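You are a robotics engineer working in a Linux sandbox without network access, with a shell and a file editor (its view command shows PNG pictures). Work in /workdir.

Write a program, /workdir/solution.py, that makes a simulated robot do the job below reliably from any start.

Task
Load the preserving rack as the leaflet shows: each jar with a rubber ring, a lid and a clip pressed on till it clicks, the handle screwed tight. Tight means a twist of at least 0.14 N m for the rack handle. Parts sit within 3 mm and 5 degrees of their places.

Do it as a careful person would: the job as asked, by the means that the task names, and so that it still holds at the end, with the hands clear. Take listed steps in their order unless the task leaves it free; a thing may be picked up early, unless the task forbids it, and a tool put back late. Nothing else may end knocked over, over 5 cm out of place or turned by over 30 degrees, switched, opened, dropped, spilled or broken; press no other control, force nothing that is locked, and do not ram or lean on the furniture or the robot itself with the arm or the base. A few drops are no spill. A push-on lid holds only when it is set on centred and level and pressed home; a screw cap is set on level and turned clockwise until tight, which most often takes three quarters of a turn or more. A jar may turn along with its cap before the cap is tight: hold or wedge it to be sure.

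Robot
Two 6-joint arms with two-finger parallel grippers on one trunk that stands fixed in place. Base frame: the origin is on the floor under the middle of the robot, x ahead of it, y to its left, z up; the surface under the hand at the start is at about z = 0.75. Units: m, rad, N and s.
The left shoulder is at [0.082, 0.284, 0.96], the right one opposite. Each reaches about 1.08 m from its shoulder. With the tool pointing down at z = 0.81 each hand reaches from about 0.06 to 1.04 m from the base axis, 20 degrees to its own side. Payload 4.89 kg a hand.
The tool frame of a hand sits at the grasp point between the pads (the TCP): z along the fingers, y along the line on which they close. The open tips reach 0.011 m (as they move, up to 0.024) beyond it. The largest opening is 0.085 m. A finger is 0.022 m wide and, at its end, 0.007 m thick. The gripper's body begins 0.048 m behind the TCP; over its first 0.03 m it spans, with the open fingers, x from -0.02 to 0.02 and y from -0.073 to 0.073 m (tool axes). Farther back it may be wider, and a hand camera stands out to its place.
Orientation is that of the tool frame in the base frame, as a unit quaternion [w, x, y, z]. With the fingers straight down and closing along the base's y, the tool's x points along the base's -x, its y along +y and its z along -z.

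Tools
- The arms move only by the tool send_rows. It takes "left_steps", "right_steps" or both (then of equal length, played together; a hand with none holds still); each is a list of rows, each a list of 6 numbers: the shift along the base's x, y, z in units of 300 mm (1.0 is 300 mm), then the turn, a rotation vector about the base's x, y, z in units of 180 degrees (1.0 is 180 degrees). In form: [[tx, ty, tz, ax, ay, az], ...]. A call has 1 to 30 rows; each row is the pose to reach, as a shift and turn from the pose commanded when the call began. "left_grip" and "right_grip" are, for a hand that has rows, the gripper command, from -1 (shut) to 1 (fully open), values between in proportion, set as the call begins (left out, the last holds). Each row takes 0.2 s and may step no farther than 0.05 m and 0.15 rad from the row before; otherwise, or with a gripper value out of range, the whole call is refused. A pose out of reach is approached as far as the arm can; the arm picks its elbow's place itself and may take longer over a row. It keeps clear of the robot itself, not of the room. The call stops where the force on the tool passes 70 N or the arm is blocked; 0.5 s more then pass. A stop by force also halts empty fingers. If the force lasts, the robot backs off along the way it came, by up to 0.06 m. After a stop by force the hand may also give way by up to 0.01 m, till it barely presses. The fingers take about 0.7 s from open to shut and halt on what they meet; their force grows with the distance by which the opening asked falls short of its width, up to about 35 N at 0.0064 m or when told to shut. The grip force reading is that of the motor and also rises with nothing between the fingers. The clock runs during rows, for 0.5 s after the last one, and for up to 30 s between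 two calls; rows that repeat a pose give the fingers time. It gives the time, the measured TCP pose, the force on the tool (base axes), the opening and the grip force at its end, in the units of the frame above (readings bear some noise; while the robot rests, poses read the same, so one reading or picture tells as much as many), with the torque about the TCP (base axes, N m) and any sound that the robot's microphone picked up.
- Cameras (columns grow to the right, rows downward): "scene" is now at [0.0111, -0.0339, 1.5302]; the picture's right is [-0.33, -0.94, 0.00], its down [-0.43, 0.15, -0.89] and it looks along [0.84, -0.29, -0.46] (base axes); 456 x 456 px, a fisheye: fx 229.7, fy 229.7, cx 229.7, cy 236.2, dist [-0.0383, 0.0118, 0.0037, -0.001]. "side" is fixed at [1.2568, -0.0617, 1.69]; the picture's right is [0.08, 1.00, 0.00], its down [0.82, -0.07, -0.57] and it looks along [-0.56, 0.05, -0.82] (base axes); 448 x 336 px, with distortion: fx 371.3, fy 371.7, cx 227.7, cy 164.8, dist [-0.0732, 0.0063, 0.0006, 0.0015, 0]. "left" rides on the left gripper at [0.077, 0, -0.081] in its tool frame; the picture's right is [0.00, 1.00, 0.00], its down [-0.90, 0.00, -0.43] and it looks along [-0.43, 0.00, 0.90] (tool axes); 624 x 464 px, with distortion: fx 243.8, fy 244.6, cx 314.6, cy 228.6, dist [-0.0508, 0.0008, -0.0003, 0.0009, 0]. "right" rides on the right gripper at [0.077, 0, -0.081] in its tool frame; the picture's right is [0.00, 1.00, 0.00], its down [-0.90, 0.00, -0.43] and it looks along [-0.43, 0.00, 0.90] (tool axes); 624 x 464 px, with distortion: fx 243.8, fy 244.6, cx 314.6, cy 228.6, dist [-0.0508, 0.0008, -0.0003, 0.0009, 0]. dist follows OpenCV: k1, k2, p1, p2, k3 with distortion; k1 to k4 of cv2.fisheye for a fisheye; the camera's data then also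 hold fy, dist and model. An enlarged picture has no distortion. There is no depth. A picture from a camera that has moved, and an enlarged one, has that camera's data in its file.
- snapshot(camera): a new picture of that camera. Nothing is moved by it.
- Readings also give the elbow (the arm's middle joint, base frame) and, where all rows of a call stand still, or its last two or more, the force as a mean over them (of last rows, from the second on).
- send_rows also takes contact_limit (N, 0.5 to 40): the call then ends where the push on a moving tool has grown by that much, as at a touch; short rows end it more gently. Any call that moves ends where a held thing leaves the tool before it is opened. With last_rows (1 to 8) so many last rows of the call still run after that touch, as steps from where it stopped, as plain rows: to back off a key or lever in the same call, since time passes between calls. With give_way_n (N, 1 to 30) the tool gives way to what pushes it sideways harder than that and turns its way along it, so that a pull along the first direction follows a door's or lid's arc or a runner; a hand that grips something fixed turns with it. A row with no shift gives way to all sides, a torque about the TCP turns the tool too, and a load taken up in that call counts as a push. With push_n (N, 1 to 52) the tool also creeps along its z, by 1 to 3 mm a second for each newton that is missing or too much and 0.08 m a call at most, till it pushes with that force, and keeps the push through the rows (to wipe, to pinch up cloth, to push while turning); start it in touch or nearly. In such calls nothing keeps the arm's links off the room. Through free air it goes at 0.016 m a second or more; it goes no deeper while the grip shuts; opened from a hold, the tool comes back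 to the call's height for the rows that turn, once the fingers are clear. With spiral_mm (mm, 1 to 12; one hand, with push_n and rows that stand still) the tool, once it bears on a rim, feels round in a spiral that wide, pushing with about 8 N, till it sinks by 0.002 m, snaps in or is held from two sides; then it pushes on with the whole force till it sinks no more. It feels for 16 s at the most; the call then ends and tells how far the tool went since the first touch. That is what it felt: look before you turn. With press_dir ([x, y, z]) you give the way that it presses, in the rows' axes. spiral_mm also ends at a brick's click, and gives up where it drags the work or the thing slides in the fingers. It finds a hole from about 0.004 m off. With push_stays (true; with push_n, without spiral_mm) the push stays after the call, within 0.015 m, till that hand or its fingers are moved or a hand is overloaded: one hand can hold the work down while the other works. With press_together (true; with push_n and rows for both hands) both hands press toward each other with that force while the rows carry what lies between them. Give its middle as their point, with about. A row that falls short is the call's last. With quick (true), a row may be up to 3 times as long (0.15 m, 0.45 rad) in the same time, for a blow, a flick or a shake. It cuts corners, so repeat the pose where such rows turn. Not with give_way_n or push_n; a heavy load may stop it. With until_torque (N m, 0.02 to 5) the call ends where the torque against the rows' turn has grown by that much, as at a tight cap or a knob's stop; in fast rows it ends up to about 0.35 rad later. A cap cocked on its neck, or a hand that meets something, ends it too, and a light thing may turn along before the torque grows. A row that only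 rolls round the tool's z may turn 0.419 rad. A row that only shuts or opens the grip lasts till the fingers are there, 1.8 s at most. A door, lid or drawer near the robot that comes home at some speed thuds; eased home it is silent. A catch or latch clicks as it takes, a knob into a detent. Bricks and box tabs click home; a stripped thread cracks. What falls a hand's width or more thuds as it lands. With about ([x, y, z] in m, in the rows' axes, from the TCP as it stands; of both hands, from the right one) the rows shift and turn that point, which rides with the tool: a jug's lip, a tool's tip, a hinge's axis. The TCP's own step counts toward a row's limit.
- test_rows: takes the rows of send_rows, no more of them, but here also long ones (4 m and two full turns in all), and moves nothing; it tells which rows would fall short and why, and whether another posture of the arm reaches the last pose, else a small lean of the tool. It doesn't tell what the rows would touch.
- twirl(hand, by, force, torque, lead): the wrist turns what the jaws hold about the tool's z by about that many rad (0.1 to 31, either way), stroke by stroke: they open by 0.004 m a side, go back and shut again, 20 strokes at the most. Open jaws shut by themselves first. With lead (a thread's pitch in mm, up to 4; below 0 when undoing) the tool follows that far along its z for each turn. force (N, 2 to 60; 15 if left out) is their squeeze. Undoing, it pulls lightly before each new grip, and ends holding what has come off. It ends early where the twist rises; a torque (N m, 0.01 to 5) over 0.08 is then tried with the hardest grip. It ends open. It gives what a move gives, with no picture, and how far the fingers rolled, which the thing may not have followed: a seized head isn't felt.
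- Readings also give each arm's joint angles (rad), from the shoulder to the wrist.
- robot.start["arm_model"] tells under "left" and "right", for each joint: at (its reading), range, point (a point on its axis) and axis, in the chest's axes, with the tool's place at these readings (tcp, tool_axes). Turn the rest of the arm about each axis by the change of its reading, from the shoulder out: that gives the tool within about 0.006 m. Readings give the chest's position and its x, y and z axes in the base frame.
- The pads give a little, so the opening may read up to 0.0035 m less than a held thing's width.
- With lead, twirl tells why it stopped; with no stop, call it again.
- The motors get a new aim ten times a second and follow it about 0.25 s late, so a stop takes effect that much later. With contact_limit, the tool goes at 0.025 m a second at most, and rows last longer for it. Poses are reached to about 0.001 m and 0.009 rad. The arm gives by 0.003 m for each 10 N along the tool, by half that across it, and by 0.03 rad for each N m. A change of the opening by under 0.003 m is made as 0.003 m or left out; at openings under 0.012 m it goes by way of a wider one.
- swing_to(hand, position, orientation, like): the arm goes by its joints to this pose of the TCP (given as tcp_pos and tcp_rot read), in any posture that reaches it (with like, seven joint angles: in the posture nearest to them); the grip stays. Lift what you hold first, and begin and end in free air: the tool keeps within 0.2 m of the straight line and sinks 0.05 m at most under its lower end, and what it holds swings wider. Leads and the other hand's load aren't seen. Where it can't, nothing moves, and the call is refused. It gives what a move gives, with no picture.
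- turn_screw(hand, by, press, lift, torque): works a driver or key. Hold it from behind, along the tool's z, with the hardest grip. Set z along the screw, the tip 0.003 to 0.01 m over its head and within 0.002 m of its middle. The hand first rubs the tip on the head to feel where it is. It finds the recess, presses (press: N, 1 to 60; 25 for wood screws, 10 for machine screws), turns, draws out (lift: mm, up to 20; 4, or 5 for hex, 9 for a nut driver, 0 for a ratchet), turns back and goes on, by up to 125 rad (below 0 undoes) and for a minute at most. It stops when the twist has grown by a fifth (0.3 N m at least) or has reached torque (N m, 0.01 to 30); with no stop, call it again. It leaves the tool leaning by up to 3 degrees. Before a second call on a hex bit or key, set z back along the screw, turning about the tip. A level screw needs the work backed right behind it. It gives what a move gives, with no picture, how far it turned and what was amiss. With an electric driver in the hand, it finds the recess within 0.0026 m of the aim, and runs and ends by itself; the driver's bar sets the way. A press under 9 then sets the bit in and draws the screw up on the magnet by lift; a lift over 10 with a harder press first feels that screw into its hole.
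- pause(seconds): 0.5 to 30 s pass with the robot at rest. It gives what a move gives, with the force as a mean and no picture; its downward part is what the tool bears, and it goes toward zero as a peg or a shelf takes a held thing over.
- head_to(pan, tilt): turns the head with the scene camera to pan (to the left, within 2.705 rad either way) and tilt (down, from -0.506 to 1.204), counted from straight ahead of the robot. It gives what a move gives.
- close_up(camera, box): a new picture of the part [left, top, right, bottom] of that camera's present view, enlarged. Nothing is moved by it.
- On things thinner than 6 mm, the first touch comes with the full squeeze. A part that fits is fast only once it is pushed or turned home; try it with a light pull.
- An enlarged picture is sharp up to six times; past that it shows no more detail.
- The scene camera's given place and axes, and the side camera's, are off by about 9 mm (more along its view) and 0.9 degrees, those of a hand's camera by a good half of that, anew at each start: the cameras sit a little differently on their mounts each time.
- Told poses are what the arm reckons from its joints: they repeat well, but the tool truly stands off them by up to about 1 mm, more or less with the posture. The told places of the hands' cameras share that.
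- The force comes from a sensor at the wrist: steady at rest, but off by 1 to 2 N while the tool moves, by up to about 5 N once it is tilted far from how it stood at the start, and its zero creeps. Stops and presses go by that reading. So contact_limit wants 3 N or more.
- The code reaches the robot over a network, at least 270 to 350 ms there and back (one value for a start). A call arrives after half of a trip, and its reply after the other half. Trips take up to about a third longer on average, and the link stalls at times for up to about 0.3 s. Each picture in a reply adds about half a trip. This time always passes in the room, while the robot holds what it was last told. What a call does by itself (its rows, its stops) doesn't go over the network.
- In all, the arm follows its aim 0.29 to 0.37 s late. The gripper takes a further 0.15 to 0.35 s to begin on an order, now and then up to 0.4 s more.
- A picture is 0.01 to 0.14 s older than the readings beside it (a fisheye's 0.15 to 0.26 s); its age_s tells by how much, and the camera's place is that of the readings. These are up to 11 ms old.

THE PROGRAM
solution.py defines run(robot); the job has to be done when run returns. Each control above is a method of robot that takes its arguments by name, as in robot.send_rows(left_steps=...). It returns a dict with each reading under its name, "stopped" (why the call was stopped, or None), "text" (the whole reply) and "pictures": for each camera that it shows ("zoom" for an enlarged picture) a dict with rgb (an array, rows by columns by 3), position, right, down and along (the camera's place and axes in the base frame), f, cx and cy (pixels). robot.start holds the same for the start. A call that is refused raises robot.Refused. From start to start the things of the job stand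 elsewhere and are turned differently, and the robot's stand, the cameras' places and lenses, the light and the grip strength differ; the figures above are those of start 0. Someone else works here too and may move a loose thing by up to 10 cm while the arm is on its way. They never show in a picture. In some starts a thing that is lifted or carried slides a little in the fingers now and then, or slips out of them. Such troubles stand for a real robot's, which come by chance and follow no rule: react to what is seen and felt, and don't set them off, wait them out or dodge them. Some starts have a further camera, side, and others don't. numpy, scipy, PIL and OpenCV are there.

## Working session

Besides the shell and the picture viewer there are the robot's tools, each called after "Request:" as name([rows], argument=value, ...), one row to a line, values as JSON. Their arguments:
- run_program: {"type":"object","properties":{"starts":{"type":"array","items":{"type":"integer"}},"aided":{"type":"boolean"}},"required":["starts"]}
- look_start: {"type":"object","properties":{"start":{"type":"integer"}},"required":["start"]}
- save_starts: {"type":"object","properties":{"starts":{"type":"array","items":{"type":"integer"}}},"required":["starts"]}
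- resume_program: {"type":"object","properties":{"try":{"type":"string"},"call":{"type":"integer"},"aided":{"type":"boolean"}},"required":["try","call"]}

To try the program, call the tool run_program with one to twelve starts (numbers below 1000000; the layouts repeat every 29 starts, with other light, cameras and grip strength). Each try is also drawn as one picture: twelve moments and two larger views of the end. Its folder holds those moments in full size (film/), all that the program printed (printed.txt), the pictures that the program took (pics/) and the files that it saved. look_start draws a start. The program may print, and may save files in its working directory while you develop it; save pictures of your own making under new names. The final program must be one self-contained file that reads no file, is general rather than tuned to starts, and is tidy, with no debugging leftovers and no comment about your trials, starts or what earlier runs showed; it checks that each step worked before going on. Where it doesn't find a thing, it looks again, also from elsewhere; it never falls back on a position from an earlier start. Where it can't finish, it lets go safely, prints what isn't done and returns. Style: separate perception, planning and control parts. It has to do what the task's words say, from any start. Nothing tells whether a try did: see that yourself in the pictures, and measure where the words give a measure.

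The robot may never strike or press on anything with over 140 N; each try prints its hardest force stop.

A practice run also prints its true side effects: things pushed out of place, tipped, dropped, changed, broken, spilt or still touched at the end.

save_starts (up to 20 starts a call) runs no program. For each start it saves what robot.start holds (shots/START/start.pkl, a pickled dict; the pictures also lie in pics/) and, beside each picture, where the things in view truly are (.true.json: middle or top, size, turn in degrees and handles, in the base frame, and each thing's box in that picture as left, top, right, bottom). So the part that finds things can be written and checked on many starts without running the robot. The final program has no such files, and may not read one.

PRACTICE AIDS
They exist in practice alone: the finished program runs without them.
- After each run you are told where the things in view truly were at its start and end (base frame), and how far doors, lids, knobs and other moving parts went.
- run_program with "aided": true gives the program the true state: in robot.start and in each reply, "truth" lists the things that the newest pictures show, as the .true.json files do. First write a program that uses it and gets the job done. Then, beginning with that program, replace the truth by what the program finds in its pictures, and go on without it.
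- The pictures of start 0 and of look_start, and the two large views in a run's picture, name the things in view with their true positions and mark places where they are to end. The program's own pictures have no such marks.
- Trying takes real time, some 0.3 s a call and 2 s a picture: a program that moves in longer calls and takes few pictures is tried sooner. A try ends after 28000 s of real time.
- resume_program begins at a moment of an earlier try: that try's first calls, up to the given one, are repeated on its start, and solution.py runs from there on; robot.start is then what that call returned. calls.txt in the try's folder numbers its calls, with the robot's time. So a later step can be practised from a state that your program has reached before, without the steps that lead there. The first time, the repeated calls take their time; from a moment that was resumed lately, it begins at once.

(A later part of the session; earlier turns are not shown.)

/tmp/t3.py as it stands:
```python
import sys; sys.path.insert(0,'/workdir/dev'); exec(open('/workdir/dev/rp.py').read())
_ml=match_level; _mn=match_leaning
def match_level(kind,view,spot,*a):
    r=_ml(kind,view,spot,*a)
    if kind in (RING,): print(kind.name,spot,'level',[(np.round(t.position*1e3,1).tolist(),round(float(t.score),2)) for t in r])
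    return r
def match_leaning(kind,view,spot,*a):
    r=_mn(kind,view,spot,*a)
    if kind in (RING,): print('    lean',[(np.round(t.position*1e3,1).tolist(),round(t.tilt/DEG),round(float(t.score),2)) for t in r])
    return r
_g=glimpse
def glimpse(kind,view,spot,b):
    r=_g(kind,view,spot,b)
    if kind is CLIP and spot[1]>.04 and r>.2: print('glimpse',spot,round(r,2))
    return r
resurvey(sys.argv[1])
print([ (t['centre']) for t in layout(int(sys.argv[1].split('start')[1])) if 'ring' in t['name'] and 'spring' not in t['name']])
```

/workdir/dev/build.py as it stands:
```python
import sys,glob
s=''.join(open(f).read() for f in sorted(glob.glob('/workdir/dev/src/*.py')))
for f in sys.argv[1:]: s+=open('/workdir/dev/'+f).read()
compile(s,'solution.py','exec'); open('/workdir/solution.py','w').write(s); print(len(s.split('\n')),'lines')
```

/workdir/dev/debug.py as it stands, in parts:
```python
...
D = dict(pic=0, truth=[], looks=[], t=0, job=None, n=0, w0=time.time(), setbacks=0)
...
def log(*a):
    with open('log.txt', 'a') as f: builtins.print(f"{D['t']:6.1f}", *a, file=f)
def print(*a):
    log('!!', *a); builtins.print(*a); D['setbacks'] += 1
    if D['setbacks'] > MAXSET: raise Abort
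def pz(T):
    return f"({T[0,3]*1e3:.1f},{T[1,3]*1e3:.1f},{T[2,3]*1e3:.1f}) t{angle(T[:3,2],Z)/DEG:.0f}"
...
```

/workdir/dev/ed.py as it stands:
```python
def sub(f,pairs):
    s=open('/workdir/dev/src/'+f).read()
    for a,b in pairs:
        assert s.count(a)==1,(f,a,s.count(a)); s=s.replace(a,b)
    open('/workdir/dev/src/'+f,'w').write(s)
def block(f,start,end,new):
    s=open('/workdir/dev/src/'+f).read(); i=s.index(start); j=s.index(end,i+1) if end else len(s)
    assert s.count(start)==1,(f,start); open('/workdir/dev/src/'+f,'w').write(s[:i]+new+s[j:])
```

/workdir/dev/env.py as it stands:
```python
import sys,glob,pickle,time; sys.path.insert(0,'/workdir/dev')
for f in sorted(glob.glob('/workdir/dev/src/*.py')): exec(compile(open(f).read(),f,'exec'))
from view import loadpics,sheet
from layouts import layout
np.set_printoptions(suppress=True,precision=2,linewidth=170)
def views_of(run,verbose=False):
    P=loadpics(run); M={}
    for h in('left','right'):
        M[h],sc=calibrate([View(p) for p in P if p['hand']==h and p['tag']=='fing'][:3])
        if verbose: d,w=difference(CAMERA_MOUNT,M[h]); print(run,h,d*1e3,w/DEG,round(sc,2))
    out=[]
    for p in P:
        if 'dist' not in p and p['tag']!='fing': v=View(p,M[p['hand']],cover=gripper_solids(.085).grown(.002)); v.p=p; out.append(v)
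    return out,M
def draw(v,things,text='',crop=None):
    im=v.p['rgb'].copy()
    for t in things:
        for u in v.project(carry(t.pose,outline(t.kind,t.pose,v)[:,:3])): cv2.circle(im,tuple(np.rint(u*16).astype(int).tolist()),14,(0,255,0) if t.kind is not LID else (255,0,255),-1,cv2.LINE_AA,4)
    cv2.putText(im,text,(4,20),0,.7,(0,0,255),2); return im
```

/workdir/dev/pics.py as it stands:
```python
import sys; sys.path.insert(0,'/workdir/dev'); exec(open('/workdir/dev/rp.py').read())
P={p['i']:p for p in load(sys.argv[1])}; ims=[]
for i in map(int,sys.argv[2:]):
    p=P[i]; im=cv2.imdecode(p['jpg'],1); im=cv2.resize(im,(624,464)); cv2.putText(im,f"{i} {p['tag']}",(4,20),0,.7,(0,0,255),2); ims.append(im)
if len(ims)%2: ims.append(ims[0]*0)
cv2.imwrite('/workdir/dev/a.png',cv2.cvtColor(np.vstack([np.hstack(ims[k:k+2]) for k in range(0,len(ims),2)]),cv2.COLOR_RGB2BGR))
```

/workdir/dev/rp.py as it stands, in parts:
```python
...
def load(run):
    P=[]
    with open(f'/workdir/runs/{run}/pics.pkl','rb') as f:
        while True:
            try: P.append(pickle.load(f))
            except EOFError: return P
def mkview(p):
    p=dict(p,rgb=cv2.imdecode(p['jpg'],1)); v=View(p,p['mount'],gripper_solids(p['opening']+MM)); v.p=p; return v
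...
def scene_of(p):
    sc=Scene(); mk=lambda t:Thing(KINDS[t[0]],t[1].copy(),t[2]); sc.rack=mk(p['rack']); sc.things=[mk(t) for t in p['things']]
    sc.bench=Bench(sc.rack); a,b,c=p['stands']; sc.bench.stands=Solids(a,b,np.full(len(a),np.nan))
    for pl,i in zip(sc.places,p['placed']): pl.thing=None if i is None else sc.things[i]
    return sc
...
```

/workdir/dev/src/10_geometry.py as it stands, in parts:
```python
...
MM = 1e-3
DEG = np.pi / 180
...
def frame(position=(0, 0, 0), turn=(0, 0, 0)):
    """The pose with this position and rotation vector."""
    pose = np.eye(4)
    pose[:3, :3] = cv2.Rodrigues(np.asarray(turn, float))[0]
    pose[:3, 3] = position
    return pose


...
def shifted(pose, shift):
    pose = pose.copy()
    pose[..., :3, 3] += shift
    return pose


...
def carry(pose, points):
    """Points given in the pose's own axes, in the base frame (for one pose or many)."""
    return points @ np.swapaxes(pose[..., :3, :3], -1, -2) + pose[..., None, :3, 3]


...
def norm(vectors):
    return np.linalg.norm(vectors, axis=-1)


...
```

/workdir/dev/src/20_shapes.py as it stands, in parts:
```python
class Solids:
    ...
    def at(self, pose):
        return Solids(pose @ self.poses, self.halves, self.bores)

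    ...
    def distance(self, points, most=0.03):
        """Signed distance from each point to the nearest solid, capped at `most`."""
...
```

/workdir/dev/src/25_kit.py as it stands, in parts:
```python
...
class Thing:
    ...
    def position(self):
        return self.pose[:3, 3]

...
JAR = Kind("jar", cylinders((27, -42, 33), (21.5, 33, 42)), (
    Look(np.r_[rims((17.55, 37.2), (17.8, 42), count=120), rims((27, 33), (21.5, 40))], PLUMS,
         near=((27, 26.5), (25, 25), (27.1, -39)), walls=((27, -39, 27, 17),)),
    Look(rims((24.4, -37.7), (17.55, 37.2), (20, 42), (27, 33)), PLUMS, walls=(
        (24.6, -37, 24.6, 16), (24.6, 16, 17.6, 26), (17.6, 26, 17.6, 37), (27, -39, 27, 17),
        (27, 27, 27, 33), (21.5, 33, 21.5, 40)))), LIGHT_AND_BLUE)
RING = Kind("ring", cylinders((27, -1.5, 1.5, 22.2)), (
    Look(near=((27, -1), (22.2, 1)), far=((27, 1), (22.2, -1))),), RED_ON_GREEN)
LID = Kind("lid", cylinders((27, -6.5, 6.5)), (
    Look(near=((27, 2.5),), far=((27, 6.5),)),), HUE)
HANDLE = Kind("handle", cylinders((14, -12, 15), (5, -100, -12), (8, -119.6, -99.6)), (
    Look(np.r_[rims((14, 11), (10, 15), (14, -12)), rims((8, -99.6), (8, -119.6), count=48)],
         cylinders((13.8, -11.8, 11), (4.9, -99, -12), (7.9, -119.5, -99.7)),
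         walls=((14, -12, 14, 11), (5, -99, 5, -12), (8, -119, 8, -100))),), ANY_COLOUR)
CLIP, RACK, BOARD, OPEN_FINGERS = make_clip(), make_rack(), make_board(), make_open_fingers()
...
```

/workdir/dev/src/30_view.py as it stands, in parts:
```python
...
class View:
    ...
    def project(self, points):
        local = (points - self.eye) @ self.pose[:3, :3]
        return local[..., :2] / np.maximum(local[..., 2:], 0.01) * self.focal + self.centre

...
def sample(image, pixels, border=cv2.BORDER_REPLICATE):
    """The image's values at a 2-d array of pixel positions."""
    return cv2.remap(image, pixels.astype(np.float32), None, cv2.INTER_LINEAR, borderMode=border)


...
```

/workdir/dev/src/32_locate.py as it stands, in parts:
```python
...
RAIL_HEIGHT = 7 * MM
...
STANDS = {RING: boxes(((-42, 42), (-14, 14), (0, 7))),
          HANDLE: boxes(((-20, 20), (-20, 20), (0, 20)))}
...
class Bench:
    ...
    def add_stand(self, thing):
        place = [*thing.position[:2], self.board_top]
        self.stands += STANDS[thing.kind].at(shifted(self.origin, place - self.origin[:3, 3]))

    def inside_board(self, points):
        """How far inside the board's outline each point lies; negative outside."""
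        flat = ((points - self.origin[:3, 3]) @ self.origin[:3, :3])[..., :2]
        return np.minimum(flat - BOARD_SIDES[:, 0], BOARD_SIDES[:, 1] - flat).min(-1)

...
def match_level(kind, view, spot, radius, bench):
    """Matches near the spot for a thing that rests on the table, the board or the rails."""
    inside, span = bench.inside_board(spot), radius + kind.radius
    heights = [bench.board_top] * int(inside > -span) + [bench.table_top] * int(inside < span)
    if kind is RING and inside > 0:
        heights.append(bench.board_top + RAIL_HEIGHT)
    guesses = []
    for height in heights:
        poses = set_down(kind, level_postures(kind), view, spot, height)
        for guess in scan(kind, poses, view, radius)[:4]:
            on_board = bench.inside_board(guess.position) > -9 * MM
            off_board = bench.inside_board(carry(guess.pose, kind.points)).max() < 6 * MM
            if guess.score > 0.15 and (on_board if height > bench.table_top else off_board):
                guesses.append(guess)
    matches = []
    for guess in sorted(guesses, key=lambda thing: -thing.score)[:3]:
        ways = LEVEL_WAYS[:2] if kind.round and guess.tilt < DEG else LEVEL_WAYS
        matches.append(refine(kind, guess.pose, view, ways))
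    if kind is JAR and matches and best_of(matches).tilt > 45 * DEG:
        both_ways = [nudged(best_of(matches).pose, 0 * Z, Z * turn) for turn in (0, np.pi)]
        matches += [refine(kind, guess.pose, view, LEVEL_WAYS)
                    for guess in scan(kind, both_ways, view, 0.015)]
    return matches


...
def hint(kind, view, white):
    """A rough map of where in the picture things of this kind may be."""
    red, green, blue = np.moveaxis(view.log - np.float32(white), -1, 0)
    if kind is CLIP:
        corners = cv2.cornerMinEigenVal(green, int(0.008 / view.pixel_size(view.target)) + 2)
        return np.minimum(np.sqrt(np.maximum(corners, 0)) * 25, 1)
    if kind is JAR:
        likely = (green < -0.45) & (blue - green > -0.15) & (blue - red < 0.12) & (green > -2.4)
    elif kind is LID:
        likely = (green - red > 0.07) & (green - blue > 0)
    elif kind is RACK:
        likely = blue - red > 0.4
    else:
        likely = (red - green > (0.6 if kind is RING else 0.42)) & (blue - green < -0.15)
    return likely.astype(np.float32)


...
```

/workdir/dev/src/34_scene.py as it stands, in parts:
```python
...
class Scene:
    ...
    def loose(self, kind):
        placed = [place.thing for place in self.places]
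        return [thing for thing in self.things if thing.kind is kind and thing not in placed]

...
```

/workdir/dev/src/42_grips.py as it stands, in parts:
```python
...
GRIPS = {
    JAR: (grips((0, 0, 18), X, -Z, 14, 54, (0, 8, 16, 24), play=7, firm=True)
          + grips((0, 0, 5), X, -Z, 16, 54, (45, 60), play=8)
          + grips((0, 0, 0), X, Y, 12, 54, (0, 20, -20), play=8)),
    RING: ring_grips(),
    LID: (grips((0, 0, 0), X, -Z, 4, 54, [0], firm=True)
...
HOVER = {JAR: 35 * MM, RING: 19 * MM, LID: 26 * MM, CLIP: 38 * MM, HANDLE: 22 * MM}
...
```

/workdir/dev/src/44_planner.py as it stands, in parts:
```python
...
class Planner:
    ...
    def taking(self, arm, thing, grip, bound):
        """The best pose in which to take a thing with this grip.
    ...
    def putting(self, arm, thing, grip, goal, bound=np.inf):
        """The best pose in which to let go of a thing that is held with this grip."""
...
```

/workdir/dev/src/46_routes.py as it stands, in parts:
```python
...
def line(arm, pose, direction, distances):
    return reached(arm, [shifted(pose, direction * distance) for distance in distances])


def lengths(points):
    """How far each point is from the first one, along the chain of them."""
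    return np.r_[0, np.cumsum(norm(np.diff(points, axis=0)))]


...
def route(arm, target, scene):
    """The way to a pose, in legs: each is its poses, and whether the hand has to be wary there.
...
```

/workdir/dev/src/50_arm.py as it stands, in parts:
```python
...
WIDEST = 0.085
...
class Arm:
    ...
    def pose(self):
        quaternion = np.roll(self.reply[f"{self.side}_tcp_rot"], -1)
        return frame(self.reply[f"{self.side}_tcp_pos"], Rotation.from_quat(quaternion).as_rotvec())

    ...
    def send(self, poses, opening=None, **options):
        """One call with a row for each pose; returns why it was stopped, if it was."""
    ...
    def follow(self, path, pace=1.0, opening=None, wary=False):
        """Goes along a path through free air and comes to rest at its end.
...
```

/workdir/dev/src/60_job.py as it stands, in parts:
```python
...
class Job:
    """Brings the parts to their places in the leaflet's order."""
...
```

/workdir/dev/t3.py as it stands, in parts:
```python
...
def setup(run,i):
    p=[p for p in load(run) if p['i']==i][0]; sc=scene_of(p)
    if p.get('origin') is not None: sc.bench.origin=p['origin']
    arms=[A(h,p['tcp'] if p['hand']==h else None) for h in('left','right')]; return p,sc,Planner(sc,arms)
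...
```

View /workdir/dev/a.png

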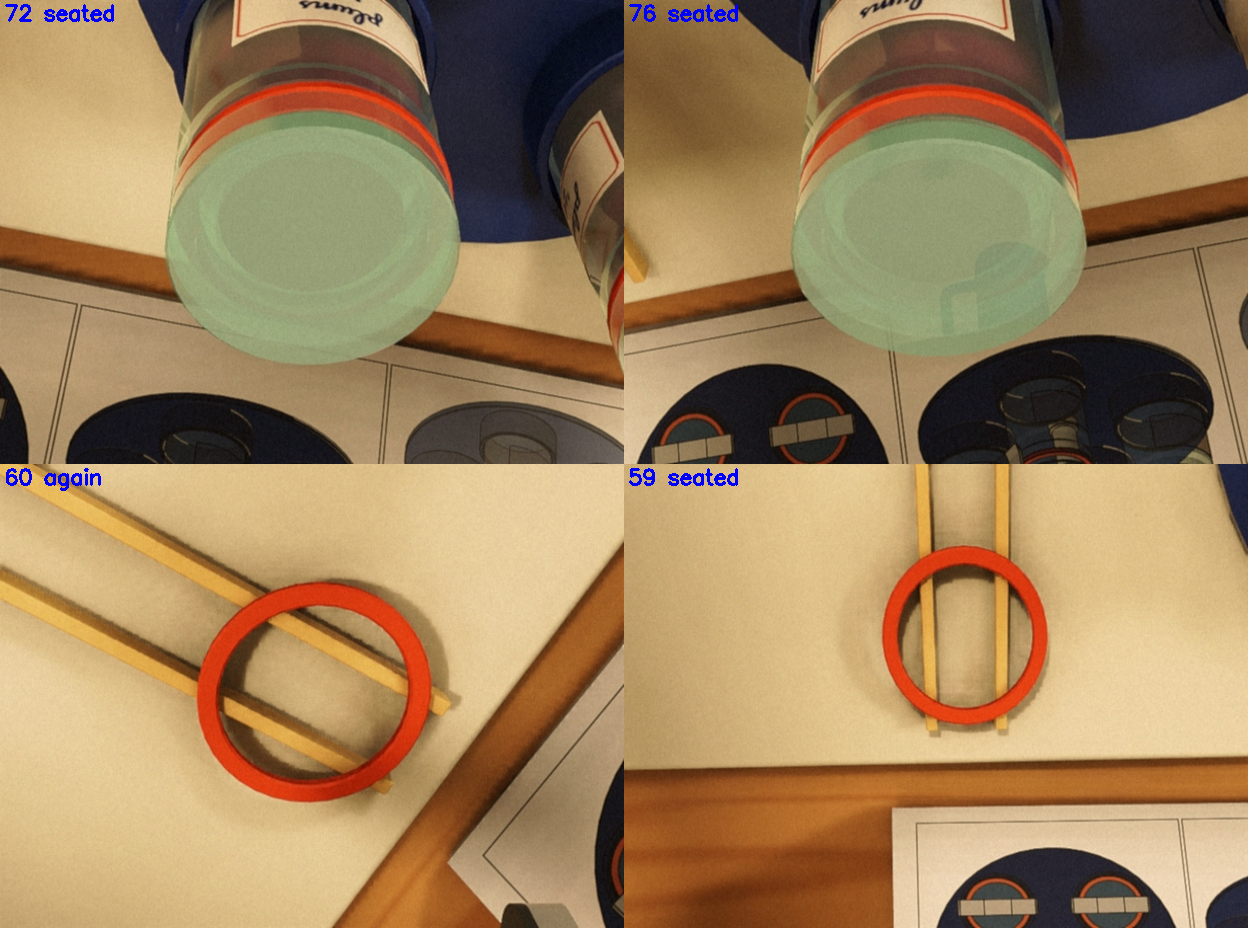

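```bash
cd /workdir/dev; export OMP_NUM_THREADS=1; python3 - <<'EOF'
exec(open('rp.py').read())
import os
for run in sorted(os.listdir('/workdir/runs')):
    if not run.startswith(('029','032')): continue
    out=[]
    for p in load(run):
        if p['tag']!='seated': continue
        sc=scene_of(p); pl=sc.places[p['subject']] if isinstance(p['subject'],int) else None
        if not pl or pl.kind is not LID: continue
        seat=sc.seat(pl)
        there=any(t['name']=='glass lid' and norm(t['centre']-seat[:3,3])<.006 for t in p['truth'])
        v=mkview(p); c=sample(v.log,v.project(carry(seat,LID.points*.5))[None])[0]-p['white']; r,g,b=np.median(c,0)
        out.append(f"{'' if there else 'X'}{g-r:.2f}/{g-b:.2f}")
    print(run,np.exp(p['white']).round(),*out[:9])
EOF
```

```text
029_start103 [235. 231. 205.] 0.18/0.03 0.19/0.03 0.19/0.03 0.18/0.03
029_start104 [191. 182. 156.] 0.19/0.01 0.19/0.01 0.18/0.00 0.19/0.01
029_start105 [206. 199. 168.] 0.20/-0.01 0.21/-0.01 0.23/-0.02 0.23/-0.01
029_start106 [243. 231. 192.] 0.18/0.02 0.18/0.02 0.19/0.02 0.19/0.02
029_start107 [225. 219. 187.] 0.24/-0.02 X-0.78/-0.29 X-0.68/-0.24 X-0.75/-0.30 X-0.80/-0.28 X-0.86/-0.33 X-0.82/-0.28 X-0.80/-0.29 X-0.81/-0.27
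029_start109 [214. 204. 179.] 0.16/0.07 0.18/0.07 0.17/0.07 0.17/0.07
029_start111 [242. 233. 190.] 0.16/0.01 0.17/0.02 0.17/0.02 0.18/0.01
029_start112 [221. 223. 197.] 0.18/0.05 0.18/0.05 0.18/0.05 0.18/0.05
029_start114 [253. 238. 211.] 0.21/0.06 0.20/0.05 0.21/0.05 0.21/0.06
029_start115 [209. 210. 191.] 0.17/0.07 0.18/0.09 0.18/0.09 0.18/0.09
029_start79 [193. 187. 158.] 0.16/0.04 0.16/0.04 0.16/0.04 0.17/0.03
029_start99 [214. 213. 180.] 0.16/0.05 0.16/0.05 0.16/0.05 0.15/0.04
032_start116 [234. 233. 210.] 0.16/0.09 0.17/0.09 0.17/0.10 0.19/0.10
032_start117 [226. 224. 210.] 0.16/0.09 0.16/0.09 0.16/0.09 0.15/0.08
032_start118 [214. 206. 181.] 0.18/0.03 0.18/0.03 0.18/0.02 0.17/0.02
032_start119 [210. 205. 180.] 0.19/0.05 0.19/0.05 0.20/0.05 0.19/0.05
032_start120 [228. 224. 207.] 0.14/0.11 0.15/0.12 0.15/0.10 0.14/0.10
032_start121 [259. 234. 184.] 0.18/-0.02 0.18/-0.02 0.16/0.04 0.15/0.04 0.17/0.03 0.17/0.03
032_start122 [233. 225. 198.] 0.17/0.07 0.17/0.06 0.17/0.06 0.16/0.06
032_start123 [166. 163. 143.] 0.19/0.07 0.20/0.07 0.20/0.07 0.19/0.07
032_start124 [234. 220. 192.] 0.17/0.06 0.17/0.06 0.16/0.05 0.17/0.06
032_start125 [211. 202. 172.] 0.18/0.03 0.18/0.03 0.18/0.03 0.18/0.03
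032_start126 [243. 239. 210.] X-0.56/-0.10 X-0.57/-0.09 X-0.11/0.21 0.16/0.05 0.17/0.05 0.17/0.05 0.17/0.05
032_start127 [199. 195. 170.] 0.16/0.07 0.17/0.07 0.16/0.06 0.17/0.06
```

```bash
cd /workdir/dev; export OMP_NUM_THREADS=1; grep -n -B3 -A6 "can't get at" ../runs/029_start115/log.txt | cut -c1-150 | grep -v "    #"; python3 - <<'EOF'
exec(open('t3.py').read().split("if __name__")[0])
for run,i in (('032_start124',122),('032_start124',126)):
    p,sc,pl=setup(run,i)
    for t in sc.loose(CLIP):
        if t.position[2]<.8:
            print(run,t.position*1e3,t.tilt/DEG,t.score,t.pose[:3,:3].T, sc.bench.inside_board(t.position))
            print([x for x in p['truth'] if 'clip' in x['name'] and x['centre'][2]<.8])
            for a in pl.arms:
                print([ (k,r and float(round(r[0],1))) for k,g in enumerate(GRIPS[CLIP]) for r in [pl.taking(a,t,g,np.inf)] if r])
EOF
python3 pics.py 032_start124 125 126
```

```text
188-1065.7   feel (786.5,15.3,887.6) t1 y179 short -1.1 2.1N off [0.2 0.5]
190:1077.6 !! clip 4: the fingers can't get at a clip
191-1082.6   watch p93 d[0. 0. 0.] r0.0
192-1086.8 survey p95 cpu26 ((-1, 1), True) 
193-          clip (897.2,281.3,769.0) t90 s0.59
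194-1117.6   again p96 True clip (897.2,282.6,768.6) t89 s0.63 d[-0.   1.3 -0.4] r0.6 err[ 0.2  0.6 -0.4] tt90
195-1117.6 MOVE clip 4 #392 wall1821 left grip 12 (880.8,257.3,789.9) t29 y-123 to aside(500.0,0.0,757.0) t90 c10.5
196-1126.0   feel (880.8,257.3,789.9) t29 y-123 short -0.2 1.1N off [-0.3  0.4]
032_start124 [989.75  71.83 780.1 ] 21.605302696335492 0.4097603147433676 [[ 0.92  0.19 -0.36]
 [-0.16  0.98  0.09]
 [ 0.37 -0.02  0.93]] -0.03155205864141761
[{'name': 'spring clip', 'centre': [0.963, 0.118, 0.768], 'size': [0.064, 0.014, 0.041], 'yaw': -24.0, 'tilt': 76, 'foot_top_z': [0.75, 0.785]}]
[]
[]
032_start124 [962.38 117.83 766.99] 76.39411125728975 0.5277663487706926 [[ 0.9  -0.39 -0.21]
 [ 0.28  0.14  0.95]
 [-0.34 -0.91  0.24]] -0.0040126762659332404
[{'name': 'spring clip', 'centre': [0.963, 0.118, 0.768], 'size': [0.064, 0.014, 0.041], 'yaw': -23.0, 'tilt': 76, 'foot_top_z': [0.75, 0.785]}]
[(31, 2.0), (35, 2.3), (39, 5.2)]
[(11, 25.9)]
```

View /workdir/dev/a.png

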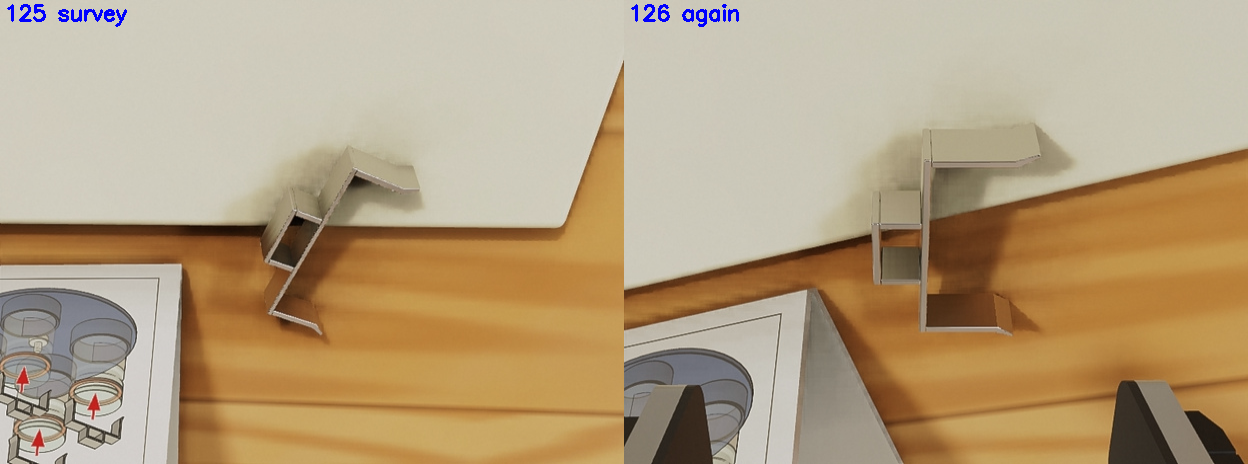

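```bash
cd /workdir/dev; cat > e_tmp.py <<'EOF'
from ed import *
sub('32_locate.py',[("(green - red > 0.07) & (green - blue > 0)","(green - red > 0.07) & (green - blue > -0.07)"),
("""        place = [*thing.position[:2], self.board_top]
        self.stands += STANDS[thing.kind].at(shifted(self.origin, place - self.origin[:3, 3]))
""","""        \"\"\"Takes note of the stand under a thing. A ring lies on top of its rails.\"\"\"
        place = [*thing.position[:2], self.board_top]
        self.stands += STANDS[thing.kind].at(shifted(self.origin, place - self.origin[:3, 3]))
        if thing.kind is RING:
            thing.pose = frame(place + (RAIL_HEIGHT + 1.5 * MM) * Z)
"""),
("""            if guess.score > 0.15 and (on_board if height > bench.table_top else off_board):
                guesses.append(guess)
""","""            borne = on_board if height > bench.table_top else off_board
            sunk = kind is RING and bench.stands.distance(guess.position) < 0
            if guess.score > 0.15 and borne and not sunk:
                guesses.append(guess)
""")])
EOF
python3 e_tmp.py; ls x_*.py; cat x_drop*.py 2>/dev/null | head -60
```

```text
x_handle.py
x_probe.py
x_resume.py
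x_ring.py
x_stop.py
x_survey.py
x_two.py
```

```bash
cd /workdir/dev; cat > x_drop.py <<'EOF'

MAXPICS, MAXSET = 480, 34
_line_up = Job.line_up
def line_up_drop(self, arm, goal):
    if 'rng' not in D:
        D['rng'] = np.random.default_rng(int(abs(self.scene.rack.position[1]) * 1e7) % 100000)
        D['plan'] = {k: D['rng'].integers(0, n) for k, n in ((JAR, 4), (RING, 4), (LID, 4), (CLIP, 6), (HANDLE, 1))}
    kind = arm.thing.kind; D['plan'][kind] -= 1
    if D['plan'][kind] == -1:
        found = self.planner.putting(arm, arm.thing, arm.grip, goal)
        if found:
            hover = line(arm, found[1], Z, [HOVER[kind]])[0]
            path = [p for leg, w in route(arm, hover, self.scene) for p in leg]
            L = lengths(np.array(path)[:, :3, 3]); n = int(np.searchsorted(L, D['rng'].uniform(0.1, 1) * L[-1]))
            arm.follow(path[:n + 1], 0.6)
            log('DROP', kind.name, pz(arm.thing.pose), 'rack', (arm.thing.position - self.scene.rack.position) * 1e3)
            arm.send([arm.pose] * 4, min(arm.grip.width + 0.014, WIDEST)); arm.send([arm.pose] * 3, 0); arm.send([arm.pose] * 2)
    return _line_up(self, arm, goal)
Job.line_up = line_up_drop
EOF
python3 build.py debug.py x_drop.py
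```

```text
2347 lines
```

Request:
run_program(starts=[128,129,130,131,132,133,134,135], aided=true)

```text
start 128: the program ran to its end; ended at 1816 s after 609 calls; force stops 0; side effects: none; picture: runs/033_start128/film.png
truly, at the start (base frame, m): plum jar middle [0.591, 0.076, 0.792], turned -176.0 degrees; rubber ring middle [0.675, -0.25, 0.77], turned -90.0 degrees; glass lid middle [0.535, -0.323, 0.756], turned -153.0 degrees; plum jar middle [0.755, 0.085, 0.804], turned -90.0 degrees; rubber ring middle [0.755, -0.25, 0.77], turned -90.0 degrees; glass lid middle [0.755, -0.335, 0.768], turned -90.0 degrees; plum jar middle [0.848, 0.07, 0.804], turned -107.0 degrees; rubber ring middle [0.835, -0.25, 0.77], turned -90.0 degrees; glass lid middle [0.847, -0.43, 0.765], turned 18.0 degrees; plum jar middle [0.931, 0.085, 0.804], turned -14.0 degrees; rubber ring middle [0.915, -0.25, 0.77], turned -90.0 degrees; glass lid middle [0.961, -0.408, 0.765], turned 160.0 degrees; spring clip middle [0.705, 0.205, 0.769], turned -19.0 degrees; spring clip middle [0.844, 0.199, 0.769], turned -174.0 degrees; spring clip middle [0.875, 0.256, 0.769], turned -44.0 degrees; spring clip middle [0.964, 0.227, 0.766], turned 41.0 degrees
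truly, at the end (base frame, m): plum jar middle [0.877, -0.033, 0.809], turned -175.0 degrees; rubber ring middle [0.876, -0.033, 0.843], turned -135.0 degrees; glass lid middle [0.877, -0.125, 0.851], turned -155.0 degrees; plum jar middle [0.877, -0.125, 0.809], turned -87.0 degrees; rubber ring middle [0.785, -0.126, 0.843], turned -85.0 degrees; glass lid middle [0.877, -0.033, 0.851], turned -88.0 degrees; plum jar middle [0.785, -0.034, 0.809], turned -106.0 degrees; rubber ring middle [0.785, -0.034, 0.843], turned -87.0 degrees; glass lid middle [0.786, -0.034, 0.851], turned 48.0 degrees; plum jar middle [0.785, -0.126, 0.809], turned -13.0 degrees; rubber ring middle [0.877, -0.126, 0.843], turned -90.0 degrees; glass lid middle [0.786, -0.125, 0.851], turned -167.0 degrees; spring clip middle [0.877, -0.033, 0.853], turned -91.0 degrees; spring clip middle [0.785, -0.034, 0.853], turned 90.0 degrees; spring clip middle [0.877, -0.125, 0.853], turned -89.0 degrees; spring clip middle [0.785, -0.126, 0.853], turned -90.0 degrees
jar 2: the jar slipped out of the fingers
ring 4: the ring slipped out of the fingers
lid 4: the lid slipped out of the fingers
clip 2: the clip slipped out of the fingers
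handle: the handle slipped out of the fingers
The rack is loaded.
missing [] cpu 221 wall 2835 pics 138 calls 609

start 129: the program ran to its end; ended at 2224 s after 793 calls; force stops 0; side effects: none; picture: runs/033_start129/film.png
truly, at the start (base frame, m): plum jar middle [0.581, -0.038, 0.792], turned -51.0 degrees; rubber ring middle [0.675, -0.25, 0.77], turned -90.0 degrees; glass lid middle [0.649, -0.323, 0.768], turned -163.0 degrees; plum jar middle [0.755, 0.085, 0.804], turned -90.0 degrees; rubber ring middle [0.755, -0.25, 0.77], turned -90.0 degrees; glass lid middle [0.793, -0.337, 0.768], turned 45.0 degrees; plum jar middle [0.835, 0.085, 0.804], turned -90.0 degrees; rubber ring middle [0.835, -0.25, 0.77], turned -90.0 degrees; glass lid middle [0.802, -0.426, 0.767], turned 162.0 degrees; plum jar middle [0.915, 0.085, 0.804], turned -90.0 degrees; rubber ring middle [0.915, -0.25, 0.77], turned -90.0 degrees; glass lid middle [0.918, -0.359, 0.768], turned 98.0 degrees; spring clip middle [0.591, -0.137, 0.757], turned -112.0 degrees; spring clip middle [0.926, 0.243, 0.769], turned 2.0 degrees; spring clip middle [0.786, 0.188, 0.769], turned 51.0 degrees; spring clip middle [0.845, 0.241, 0.769], turned -80.0 degrees
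truly, at the end (base frame, m): plum jar middle [0.876, -0.035, 0.809], turned -51.0 degrees; rubber ring middle [0.876, -0.034, 0.843], turned 8.0 degrees; glass lid middle [0.876, -0.035, 0.851], turned -102.0 degrees; plum jar middle [0.877, -0.125, 0.809], turned 129.0 degrees; rubber ring middle [0.784, -0.035, 0.843], turned -87.0 degrees; glass lid middle [0.876, -0.126, 0.851], turned 48.0 degrees; plum jar middle [0.785, -0.034, 0.809], turned -89.0 degrees; rubber ring middle [0.786, -0.124, 0.843], turned 62.0 degrees; glass lid middle [0.785, -0.034, 0.851], turned -171.0 degrees; plum jar middle [0.785, -0.125, 0.809], turned -90.0 degrees; rubber ring middle [0.877, -0.125, 0.843], turned -92.0 degrees; glass lid middle [0.786, -0.125, 0.851], turned 113.0 degrees; spring clip middle [0.876, -0.035, 0.853], turned -90.0 degrees; spring clip middle [0.785, -0.034, 0.853], turned -90.0 degrees; spring clip middle [0.877, -0.125, 0.853], turned -90.0 degrees; spring clip middle [0.785, -0.125, 0.853], turned 91.0 degrees
jar 2: the jar does not go down
ring 1: the ring slipped out of the fingers
ring 3: the ring is no longer where it was
ring 4: the fingers did not get hold of the ring
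lid 3: the lid slipped out of the fingers
clip 1: the clip slipped out of the fingers
clip 2: the clip slipped out of the fingers
handle: the handle slipped out of the fingers
handle: no handle is in sight
handle: no handle is in sight
The rack is loaded.
missing [] cpu 318 wall 3642 pics 183 calls 793

start 130: the program ran to its end; ended at 1899 s after 687 calls; force stops 0; side effects: bt lid0 broken; picture: runs/033_start130/film.png
truly, at the start (base frame, m): plum jar middle [0.596, 0.095, 0.792], turned 79.0 degrees; rubber ring middle [0.675, -0.25, 0.77], turned -90.0 degrees; glass lid middle [0.654, -0.341, 0.768], turned 24.0 degrees; plum jar middle [0.761, 0.065, 0.804], turned 17.0 degrees; rubber ring middle [0.755, -0.25, 0.77], turned -90.0 degrees; glass lid middle [0.76, -0.43, 0.765], turned 100.0 degrees; plum jar middle [0.835, 0.085, 0.804], turned -90.0 degrees; rubber ring middle [0.835, -0.25, 0.77], turned -90.0 degrees; glass lid middle [0.839, -0.428, 0.766], turned -70.0 degrees; plum jar middle [0.915, 0.085, 0.804], turned -90.0 degrees; rubber ring middle [0.915, -0.25, 0.77], turned -90.0 degrees; glass lid middle [0.915, -0.335, 0.768], turned -90.0 degrees; spring clip middle [0.613, 0.165, 0.763], turned -48.0 degrees; spring clip middle [0.868, 0.218, 0.769], turned 6.0 degrees; spring clip middle [0.778, 0.208, 0.769], turned 83.0 degrees; spring clip middle [0.953, 0.158, 0.769], turned 179.0 degrees
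truly, at the end (base frame, m): plum jar middle [0.878, -0.033, 0.809], turned 78.0 degrees; rubber ring middle [0.785, -0.034, 0.843], turned -93.0 degrees; glass lid middle [9.792, -22.997, -60.0], turned -146.0 degrees; plum jar middle [0.877, -0.125, 0.809], turned 17.0 degrees; rubber ring middle [0.878, -0.033, 0.843], turned -137.0 degrees; glass lid middle [0.878, -0.125, 0.851], turned 126.0 degrees; plum jar middle [0.785, -0.035, 0.809], turned -90.0 degrees; rubber ring middle [0.878, -0.126, 0.843], turned -87.0 degrees; glass lid middle [0.786, -0.035, 0.851], turned -40.0 degrees; plum jar middle [0.785, -0.126, 0.809], turned -101.0 degrees; rubber ring middle [0.785, -0.126, 0.843], turned -76.0 degrees; glass lid middle [0.879, -0.033, 0.851], turned -90.0 degrees; spring clip middle [0.878, -0.033, 0.853], turned -91.0 degrees; spring clip middle [0.785, -0.035, 0.853], turned -90.0 degrees; spring clip middle [0.778, 0.208, 0.769], turned 83.0 degrees; spring clip middle [0.877, -0.125, 0.853], turned 90.0 degrees
jar 4: the jar slipped out of the fingers
ring 3: the ring slipped out of the fingers
lid 1: the lid slipped out of the fingers
lid 4: no lid is in sight
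lid 4: no lid is in sight
lid 4: no lid is in sight
lid 4: no lid is in sight
lid 4: no lid is in sight
lid 4: no lid is in sight
lid 4: no lid is in sight
lid 4: no lid is in sight
lid 4: no lid is in sight
clip 3: the clip slipped out of the fingers
handle: the handle slipped out of the fingers
Not done: lid 4, clip 4
missing ['lid 4', 'clip 4'] cpu 181 wall 2781 pics 196 calls 687

start 131: the program ran to its end; ended at 2212 s after 727 calls; force stops 0; side effects: none; picture: runs/033_start131/film.png
truly, at the start (base frame, m): plum jar middle [0.649, 0.215, 0.792], turned -91.0 degrees; rubber ring middle [0.725, -0.25, 0.77], turned -90.0 degrees; glass lid middle [0.576, -0.073, 0.756], turned -14.0 degrees; plum jar middle [0.805, 0.085, 0.804], turned -90.0 degrees; rubber ring middle [0.805, -0.25, 0.77], turned -90.0 degrees; glass lid middle [0.885, -0.413, 0.768], turned 164.0 degrees; plum jar middle [0.885, 0.085, 0.804], turned -90.0 degrees; rubber ring middle [0.885, -0.25, 0.77], turned -90.0 degrees; glass lid middle [0.862, -0.323, 0.768], turned 105.0 degrees; plum jar middle [0.965, 0.085, 0.804], turned -90.0 degrees; rubber ring middle [0.965, -0.25, 0.77], turned -90.0 degrees; glass lid middle [0.98, -0.393, 0.768], turned 130.0 degrees; spring clip middle [0.647, 0.06, 0.757], turned 14.0 degrees; spring clip middle [0.826, 0.171, 0.769], turned 83.0 degrees; spring clip middle [0.844, 0.254, 0.769], turned -16.0 degrees; spring clip middle [0.97, 0.264, 0.768], turned -102.0 degrees
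truly, at the end (base frame, m): plum jar middle [0.927, -0.033, 0.809], turned -123.0 degrees; rubber ring middle [0.927, -0.033, 0.843], turned -149.0 degrees; glass lid middle [0.928, -0.033, 0.851], turned 61.0 degrees; plum jar middle [0.927, -0.126, 0.809], turned -92.0 degrees; rubber ring middle [0.834, -0.127, 0.843], turned 122.0 degrees; glass lid middle [0.836, -0.035, 0.851], turned 164.0 degrees; plum jar middle [0.835, -0.035, 0.809], turned 9.0 degrees; rubber ring middle [0.926, -0.126, 0.843], turned -151.0 degrees; glass lid middle [0.834, -0.128, 0.851], turned 107.0 degrees; plum jar middle [0.834, -0.127, 0.809], turned -126.0 degrees; rubber ring middle [0.835, -0.035, 0.843], turned -89.0 degrees; glass lid middle [0.927, -0.125, 0.851], turned 128.0 degrees; spring clip middle [0.835, -0.035, 0.853], turned -88.0 degrees; spring clip middle [0.927, -0.126, 0.853], turned -91.0 degrees; spring clip middle [0.927, -0.033, 0.853], turned -91.0 degrees; spring clip middle [0.834, -0.127, 0.853], turned 91.0 degrees
jar 1: the jar slipped out of the fingers
jar 3: the fingers met something on the way to the jar
jar 3: the jar slipped out of the fingers
jar 3: the jar is no longer where it was
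jar 3: the left arm was stopped on its way
ring 2: the ring slipped out of the fingers
ring 3: the fingers met something on the way to the ring
ring 4: the fingers met something on the way to the ring
lid 4: the lid slipped out of the fingers
clip 1: the clip slipped out of the fingers
clip 4: the fingers can't get at a clip
handle: the handle slipped out of the fingers
handle: the fingers can't get at a handle
handle: the fingers can't get at a handle
handle: no handle is in sight
handle: the fingers can't get at a handle
handle: the fingers can't get at a handle
handle: no handle is in sight
handle: the fingers can't get at a handle
handle: the fingers can't get at a handle
Not done: handle
missing ['handle'] cpu 633 wall 3388 pics 212 calls 727

start 132: the program ran to its end; ended at 1841 s after 640 calls; force stops 0; side effects: none; picture: runs/033_start132/film.png
truly, at the start (base frame, m): plum jar middle [0.576, -0.124, 0.792], turned -113.0 degrees; rubber ring middle [0.675, -0.35, 0.77], turned -90.0 degrees; glass lid middle [0.685, -0.249, 0.768], turned -94.0 degrees; plum jar middle [0.755, -0.015, 0.804], turned -90.0 degrees; rubber ring middle [0.755, -0.35, 0.77], turned -90.0 degrees; glass lid middle [0.827, -0.433, 0.768], turned 83.0 degrees; plum jar middle [0.835, -0.015, 0.804], turned -90.0 degrees; rubber ring middle [0.835, -0.35, 0.77], turned -90.0 degrees; glass lid middle [0.93, -0.498, 0.768], turned -36.0 degrees; plum jar middle [0.915, -0.015, 0.804], turned -90.0 degrees; rubber ring middle [0.915, -0.35, 0.77], turned -90.0 degrees; glass lid middle [0.767, -0.524, 0.767], turned -124.0 degrees; spring clip middle [0.591, -0.208, 0.757], turned -60.0 degrees; spring clip middle [0.837, 0.11, 0.769], turned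 -48.0 degrees; spring clip middle [0.941, 0.152, 0.769], turned -142.0 degrees; spring clip middle [0.952, 0.058, 0.769], turned -169.0 degrees
truly, at the end (base frame, m): plum jar middle [0.785, -0.134, 0.809], turned -139.0 degrees; rubber ring middle [0.784, -0.134, 0.843], turned -88.0 degrees; glass lid middle [0.785, -0.134, 0.851], turned -87.0 degrees; plum jar middle [0.877, -0.134, 0.809], turned -90.0 degrees; rubber ring middle [0.784, -0.226, 0.843], turned -86.0 degrees; glass lid middle [0.877, -0.226, 0.851], turned 82.0 degrees; plum jar middle [0.876, -0.226, 0.809], turned -91.0 degrees; rubber ring middle [0.876, -0.227, 0.843], turned -89.0 degrees; glass lid middle [0.877, -0.134, 0.851], turned -66.0 degrees; plum jar middle [0.784, -0.226, 0.809], turned -90.0 degrees; rubber ring middle [0.876, -0.134, 0.843], turned -92.0 degrees; glass lid middle [0.785, -0.226, 0.851], turned -91.0 degrees; spring clip middle [0.784, -0.226, 0.853], turned -91.0 degrees; spring clip middle [0.785, -0.134, 0.853], turned -90.0 degrees; spring clip middle [0.877, -0.134, 0.853], turned 89.0 degrees; spring clip middle [0.876, -0.226, 0.853], turned 90.0 degrees
jar 1: the jar slipped out of the fingers
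ring 1: the ring slipped out of the fingers
lid 3: the lid slipped out of the fingers
clip 3: the clip slipped out of the fingers
handle: the handle slipped out of the fingers
handle: no handle is in sight
handle: no handle is in sight
handle: the fingers can't get at a handle
handle: the fingers can't get at a handle
handle: no handle is in sight
handle: no handle is in sight
handle: the fingers can't get at a handle
handle: no handle is in sight
Not done: handle
missing ['handle'] cpu 455 wall 2838 pics 199 calls 640

start 133: the program ran to its end; ended at 2337 s after 743 calls; force stops 0; side effects: none; picture: runs/033_start133/film.png
truly, at the start (base frame, m): plum jar middle [0.596, -0.263, 0.792], turned 60.0 degrees; rubber ring middle [0.675, -0.3, 0.77], turned -90.0 degrees; glass lid middle [0.571, -0.383, 0.756], turned -71.0 degrees; plum jar middle [0.755, 0.035, 0.804], turned -90.0 degrees; rubber ring middle [0.755, -0.3, 0.77], turned -90.0 degrees; glass lid middle [0.919, -0.479, 0.766], turned 159.0 degrees; plum jar middle [0.835, 0.035, 0.804], turned -90.0 degrees; rubber ring middle [0.835, -0.3, 0.77], turned -90.0 degrees; glass lid middle [0.908, -0.392, 0.768], turned 158.0 degrees; plum jar middle [0.915, 0.035, 0.804], turned -90.0 degrees; rubber ring middle [0.915, -0.3, 0.77], turned -90.0 degrees; glass lid middle [0.756, -0.393, 0.768], turned 156.0 degrees; spring clip middle [0.601, -0.036, 0.757], turned 94.0 degrees; spring clip middle [0.807, 0.134, 0.769], turned 58.0 degrees; spring clip middle [0.893, 0.163, 0.769], turned -62.0 degrees; spring clip middle [0.915, 0.115, 0.782], turned 0.0 degrees
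truly, at the end (base frame, m): plum jar middle [0.877, -0.084, 0.809], turned 61.0 degrees; rubber ring middle [0.784, -0.177, 0.843], turned -15.0 degrees; glass lid middle [0.876, -0.176, 0.851], turned -69.0 degrees; plum jar middle [0.876, -0.176, 0.809], turned -89.0 degrees; rubber ring middle [0.878, -0.084, 0.843], turned -84.0 degrees; glass lid middle [0.786, -0.084, 0.851], turned -159.0 degrees; plum jar middle [0.785, -0.084, 0.809], turned -91.0 degrees; rubber ring middle [0.785, -0.083, 0.843], turned -89.0 degrees; glass lid middle [0.878, -0.084, 0.851], turned -171.0 degrees; plum jar middle [0.784, -0.177, 0.809], turned -104.0 degrees; rubber ring middle [0.876, -0.176, 0.843], turned -88.0 degrees; glass lid middle [0.784, -0.177, 0.851], turned 167.0 degrees; spring clip middle [0.785, -0.084, 0.853], turned 91.0 degrees; spring clip middle [0.784, -0.177, 0.853], turned -90.0 degrees; spring clip middle [0.876, -0.176, 0.853], turned -89.0 degrees; spring clip middle [0.877, -0.084, 0.853], turned 90.0 degrees
jar 4: the jar slipped out of the fingers
ring 4: the ring slipped out of the fingers
lid 1: the fingers did not get hold of the lid
lid 1: the lid slipped out of the fingers
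lid 1: the lid is no longer where it was
lid 4: the fingers can't get at a lid
clip 3: the clip slipped out of the fingers
handle: the handle slipped out of the fingers
handle: the fingers can't get at a handle
handle: the fingers can't get at a handle
handle: the fingers can't get at a handle
handle: the fingers can't get at a handle
handle: no handle is in sight
The rack is loaded.
missing [] cpu 590 wall 3732 pics 214 calls 743

start 134: the program ran to its end; ended at 1994 s after 690 calls; force stops 0; side effects: none; picture: runs/033_start134/film.png
truly, at the start (base frame, m): plum jar middle [0.678, -0.074, 0.804], turned -148.0 degrees; rubber ring middle [0.675, -0.35, 0.77], turned -90.0 degrees; glass lid middle [0.574, -0.342, 0.756], turned 128.0 degrees; plum jar middle [0.755, -0.015, 0.804], turned -90.0 degrees; rubber ring middle [0.755, -0.35, 0.77], turned -90.0 degrees; glass lid middle [0.74, -0.53, 0.765], turned -13.0 degrees; plum jar middle [0.835, -0.015, 0.804], turned -90.0 degrees; rubber ring middle [0.835, -0.35, 0.77], turned -90.0 degrees; glass lid middle [0.835, -0.435, 0.768], turned -90.0 degrees; plum jar middle [0.938, -0.005, 0.804], turned -17.0 degrees; rubber ring middle [0.915, -0.35, 0.77], turned -90.0 degrees; glass lid middle [0.939, -0.46, 0.768], turned -67.0 degrees; spring clip middle [0.626, 0.064, 0.768], turned -97.0 degrees; spring clip middle [0.899, 0.155, 0.769], turned -33.0 degrees; spring clip middle [0.858, 0.064, 0.769], turned -73.0 degrees; spring clip middle [0.771, 0.157, 0.769], turned 52.0 degrees
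truly, at the end (base frame, m): plum jar middle [0.875, -0.134, 0.809], turned -152.0 degrees; rubber ring middle [0.782, -0.227, 0.843], turned -77.0 degrees; glass lid middle [0.875, -0.134, 0.851], turned 131.0 degrees; plum jar middle [0.783, -0.135, 0.809], turned -89.0 degrees; rubber ring middle [0.783, -0.136, 0.843], turned -90.0 degrees; glass lid middle [0.782, -0.227, 0.851], turned 13.0 degrees; plum jar middle [0.875, -0.225, 0.809], turned -88.0 degrees; rubber ring middle [0.875, -0.225, 0.843], turned -91.0 degrees; glass lid middle [0.874, -0.225, 0.851], turned -88.0 degrees; plum jar middle [0.782, -0.227, 0.809], turned -4.0 degrees; rubber ring middle [0.875, -0.134, 0.843], turned -91.0 degrees; glass lid middle [0.783, -0.135, 0.851], turned -67.0 degrees; spring clip middle [0.782, -0.227, 0.853], turned -89.0 degrees; spring clip middle [0.875, -0.134, 0.853], turned -90.0 degrees; spring clip middle [0.875, -0.225, 0.853], turned 90.0 degrees; spring clip middle [0.783, -0.135, 0.853], turned -89.0 degrees
jar 4: the jar slipped out of the fingers
ring 1: the ring slipped out of the fingers
ring 3: the ring does not go down
lid 2: the lid slipped out of the fingers
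clip 1: the clip slipped out of the fingers
clip 2: the clip slipped out of the fingers
clip 4: the fingers can't get at a clip
handle: the handle slipped out of the fingers
The rack is loaded.
missing [] cpu 309 wall 3125 pics 165 calls 690

start 135: the program ran to its end; ended at 1788 s after 626 calls; force stops 0; side effects: none; picture: runs/033_start135/film.png
truly, at the start (base frame, m): plum jar middle [0.781, 0.184, 0.804], turned -168.0 degrees; rubber ring middle [0.725, -0.3, 0.77], turned -90.0 degrees; glass lid middle [0.712, -0.469, 0.768], turned 147.0 degrees; plum jar middle [0.805, 0.035, 0.804], turned -90.0 degrees; rubber ring middle [0.805, -0.3, 0.77], turned -90.0 degrees; glass lid middle [0.82, -0.454, 0.768], turned 153.0 degrees; plum jar middle [0.895, 0.068, 0.804], turned 179.0 degrees; rubber ring middle [0.885, -0.3, 0.77], turned -90.0 degrees; glass lid middle [0.908, -0.483, 0.765], turned 63.0 degrees; plum jar middle [0.965, 0.035, 0.804], turned -90.0 degrees; rubber ring middle [0.965, -0.3, 0.77], turned -90.0 degrees; glass lid middle [0.902, -0.398, 0.768], turned -81.0 degrees; spring clip middle [0.678, -0.192, 0.769], turned 57.0 degrees; spring clip middle [0.895, 0.192, 0.769], turned 13.0 degrees; spring clip middle [0.998, 0.193, 0.769], turned -162.0 degrees; spring clip middle [0.871, 0.138, 0.769], turned 143.0 degrees
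truly, at the end (base frame, m): plum jar middle [0.928, -0.177, 0.809], turned -178.0 degrees; rubber ring middle [0.927, -0.083, 0.843], turned -150.0 degrees; glass lid middle [0.836, -0.084, 0.851], turned 148.0 degrees; plum jar middle [0.928, -0.084, 0.809], turned -118.0 degrees; rubber ring middle [0.927, -0.177, 0.843], turned -135.0 degrees; glass lid middle [0.835, -0.175, 0.851], turned -178.0 degrees; plum jar middle [0.836, -0.084, 0.809], turned -180.0 degrees; rubber ring middle [0.834, -0.174, 0.843], turned -89.0 degrees; glass lid middle [0.928, -0.083, 0.851], turned 123.0 degrees; plum jar middle [0.834, -0.175, 0.809], turned -106.0 degrees; rubber ring middle [0.836, -0.084, 0.843], turned -90.0 degrees; glass lid middle [0.928, -0.177, 0.851], turned -81.0 degrees; spring clip middle [0.928, -0.177, 0.853], turned -90.0 degrees; spring clip middle [0.834, -0.175, 0.853], turned -91.0 degrees; spring clip middle [0.928, -0.084, 0.853], turned 89.0 degrees; spring clip middle [0.836, -0.084, 0.853], turned 90.0 degrees
jar 2: the jar slipped out of the fingers
ring 2: the ring is no longer where it was
ring 4: the ring slipped out of the fingers
lid 1: the lid slipped out of the fingers
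lid 2: the lid slipped out of the fingers
clip 2: the clip slipped out of the fingers
clip 3: the clip slipped out of the fingers
handle: the handle slipped out of the fingers
The rack is loaded.
missing [] cpu 245 wall 2872 pics 152 calls 626
```

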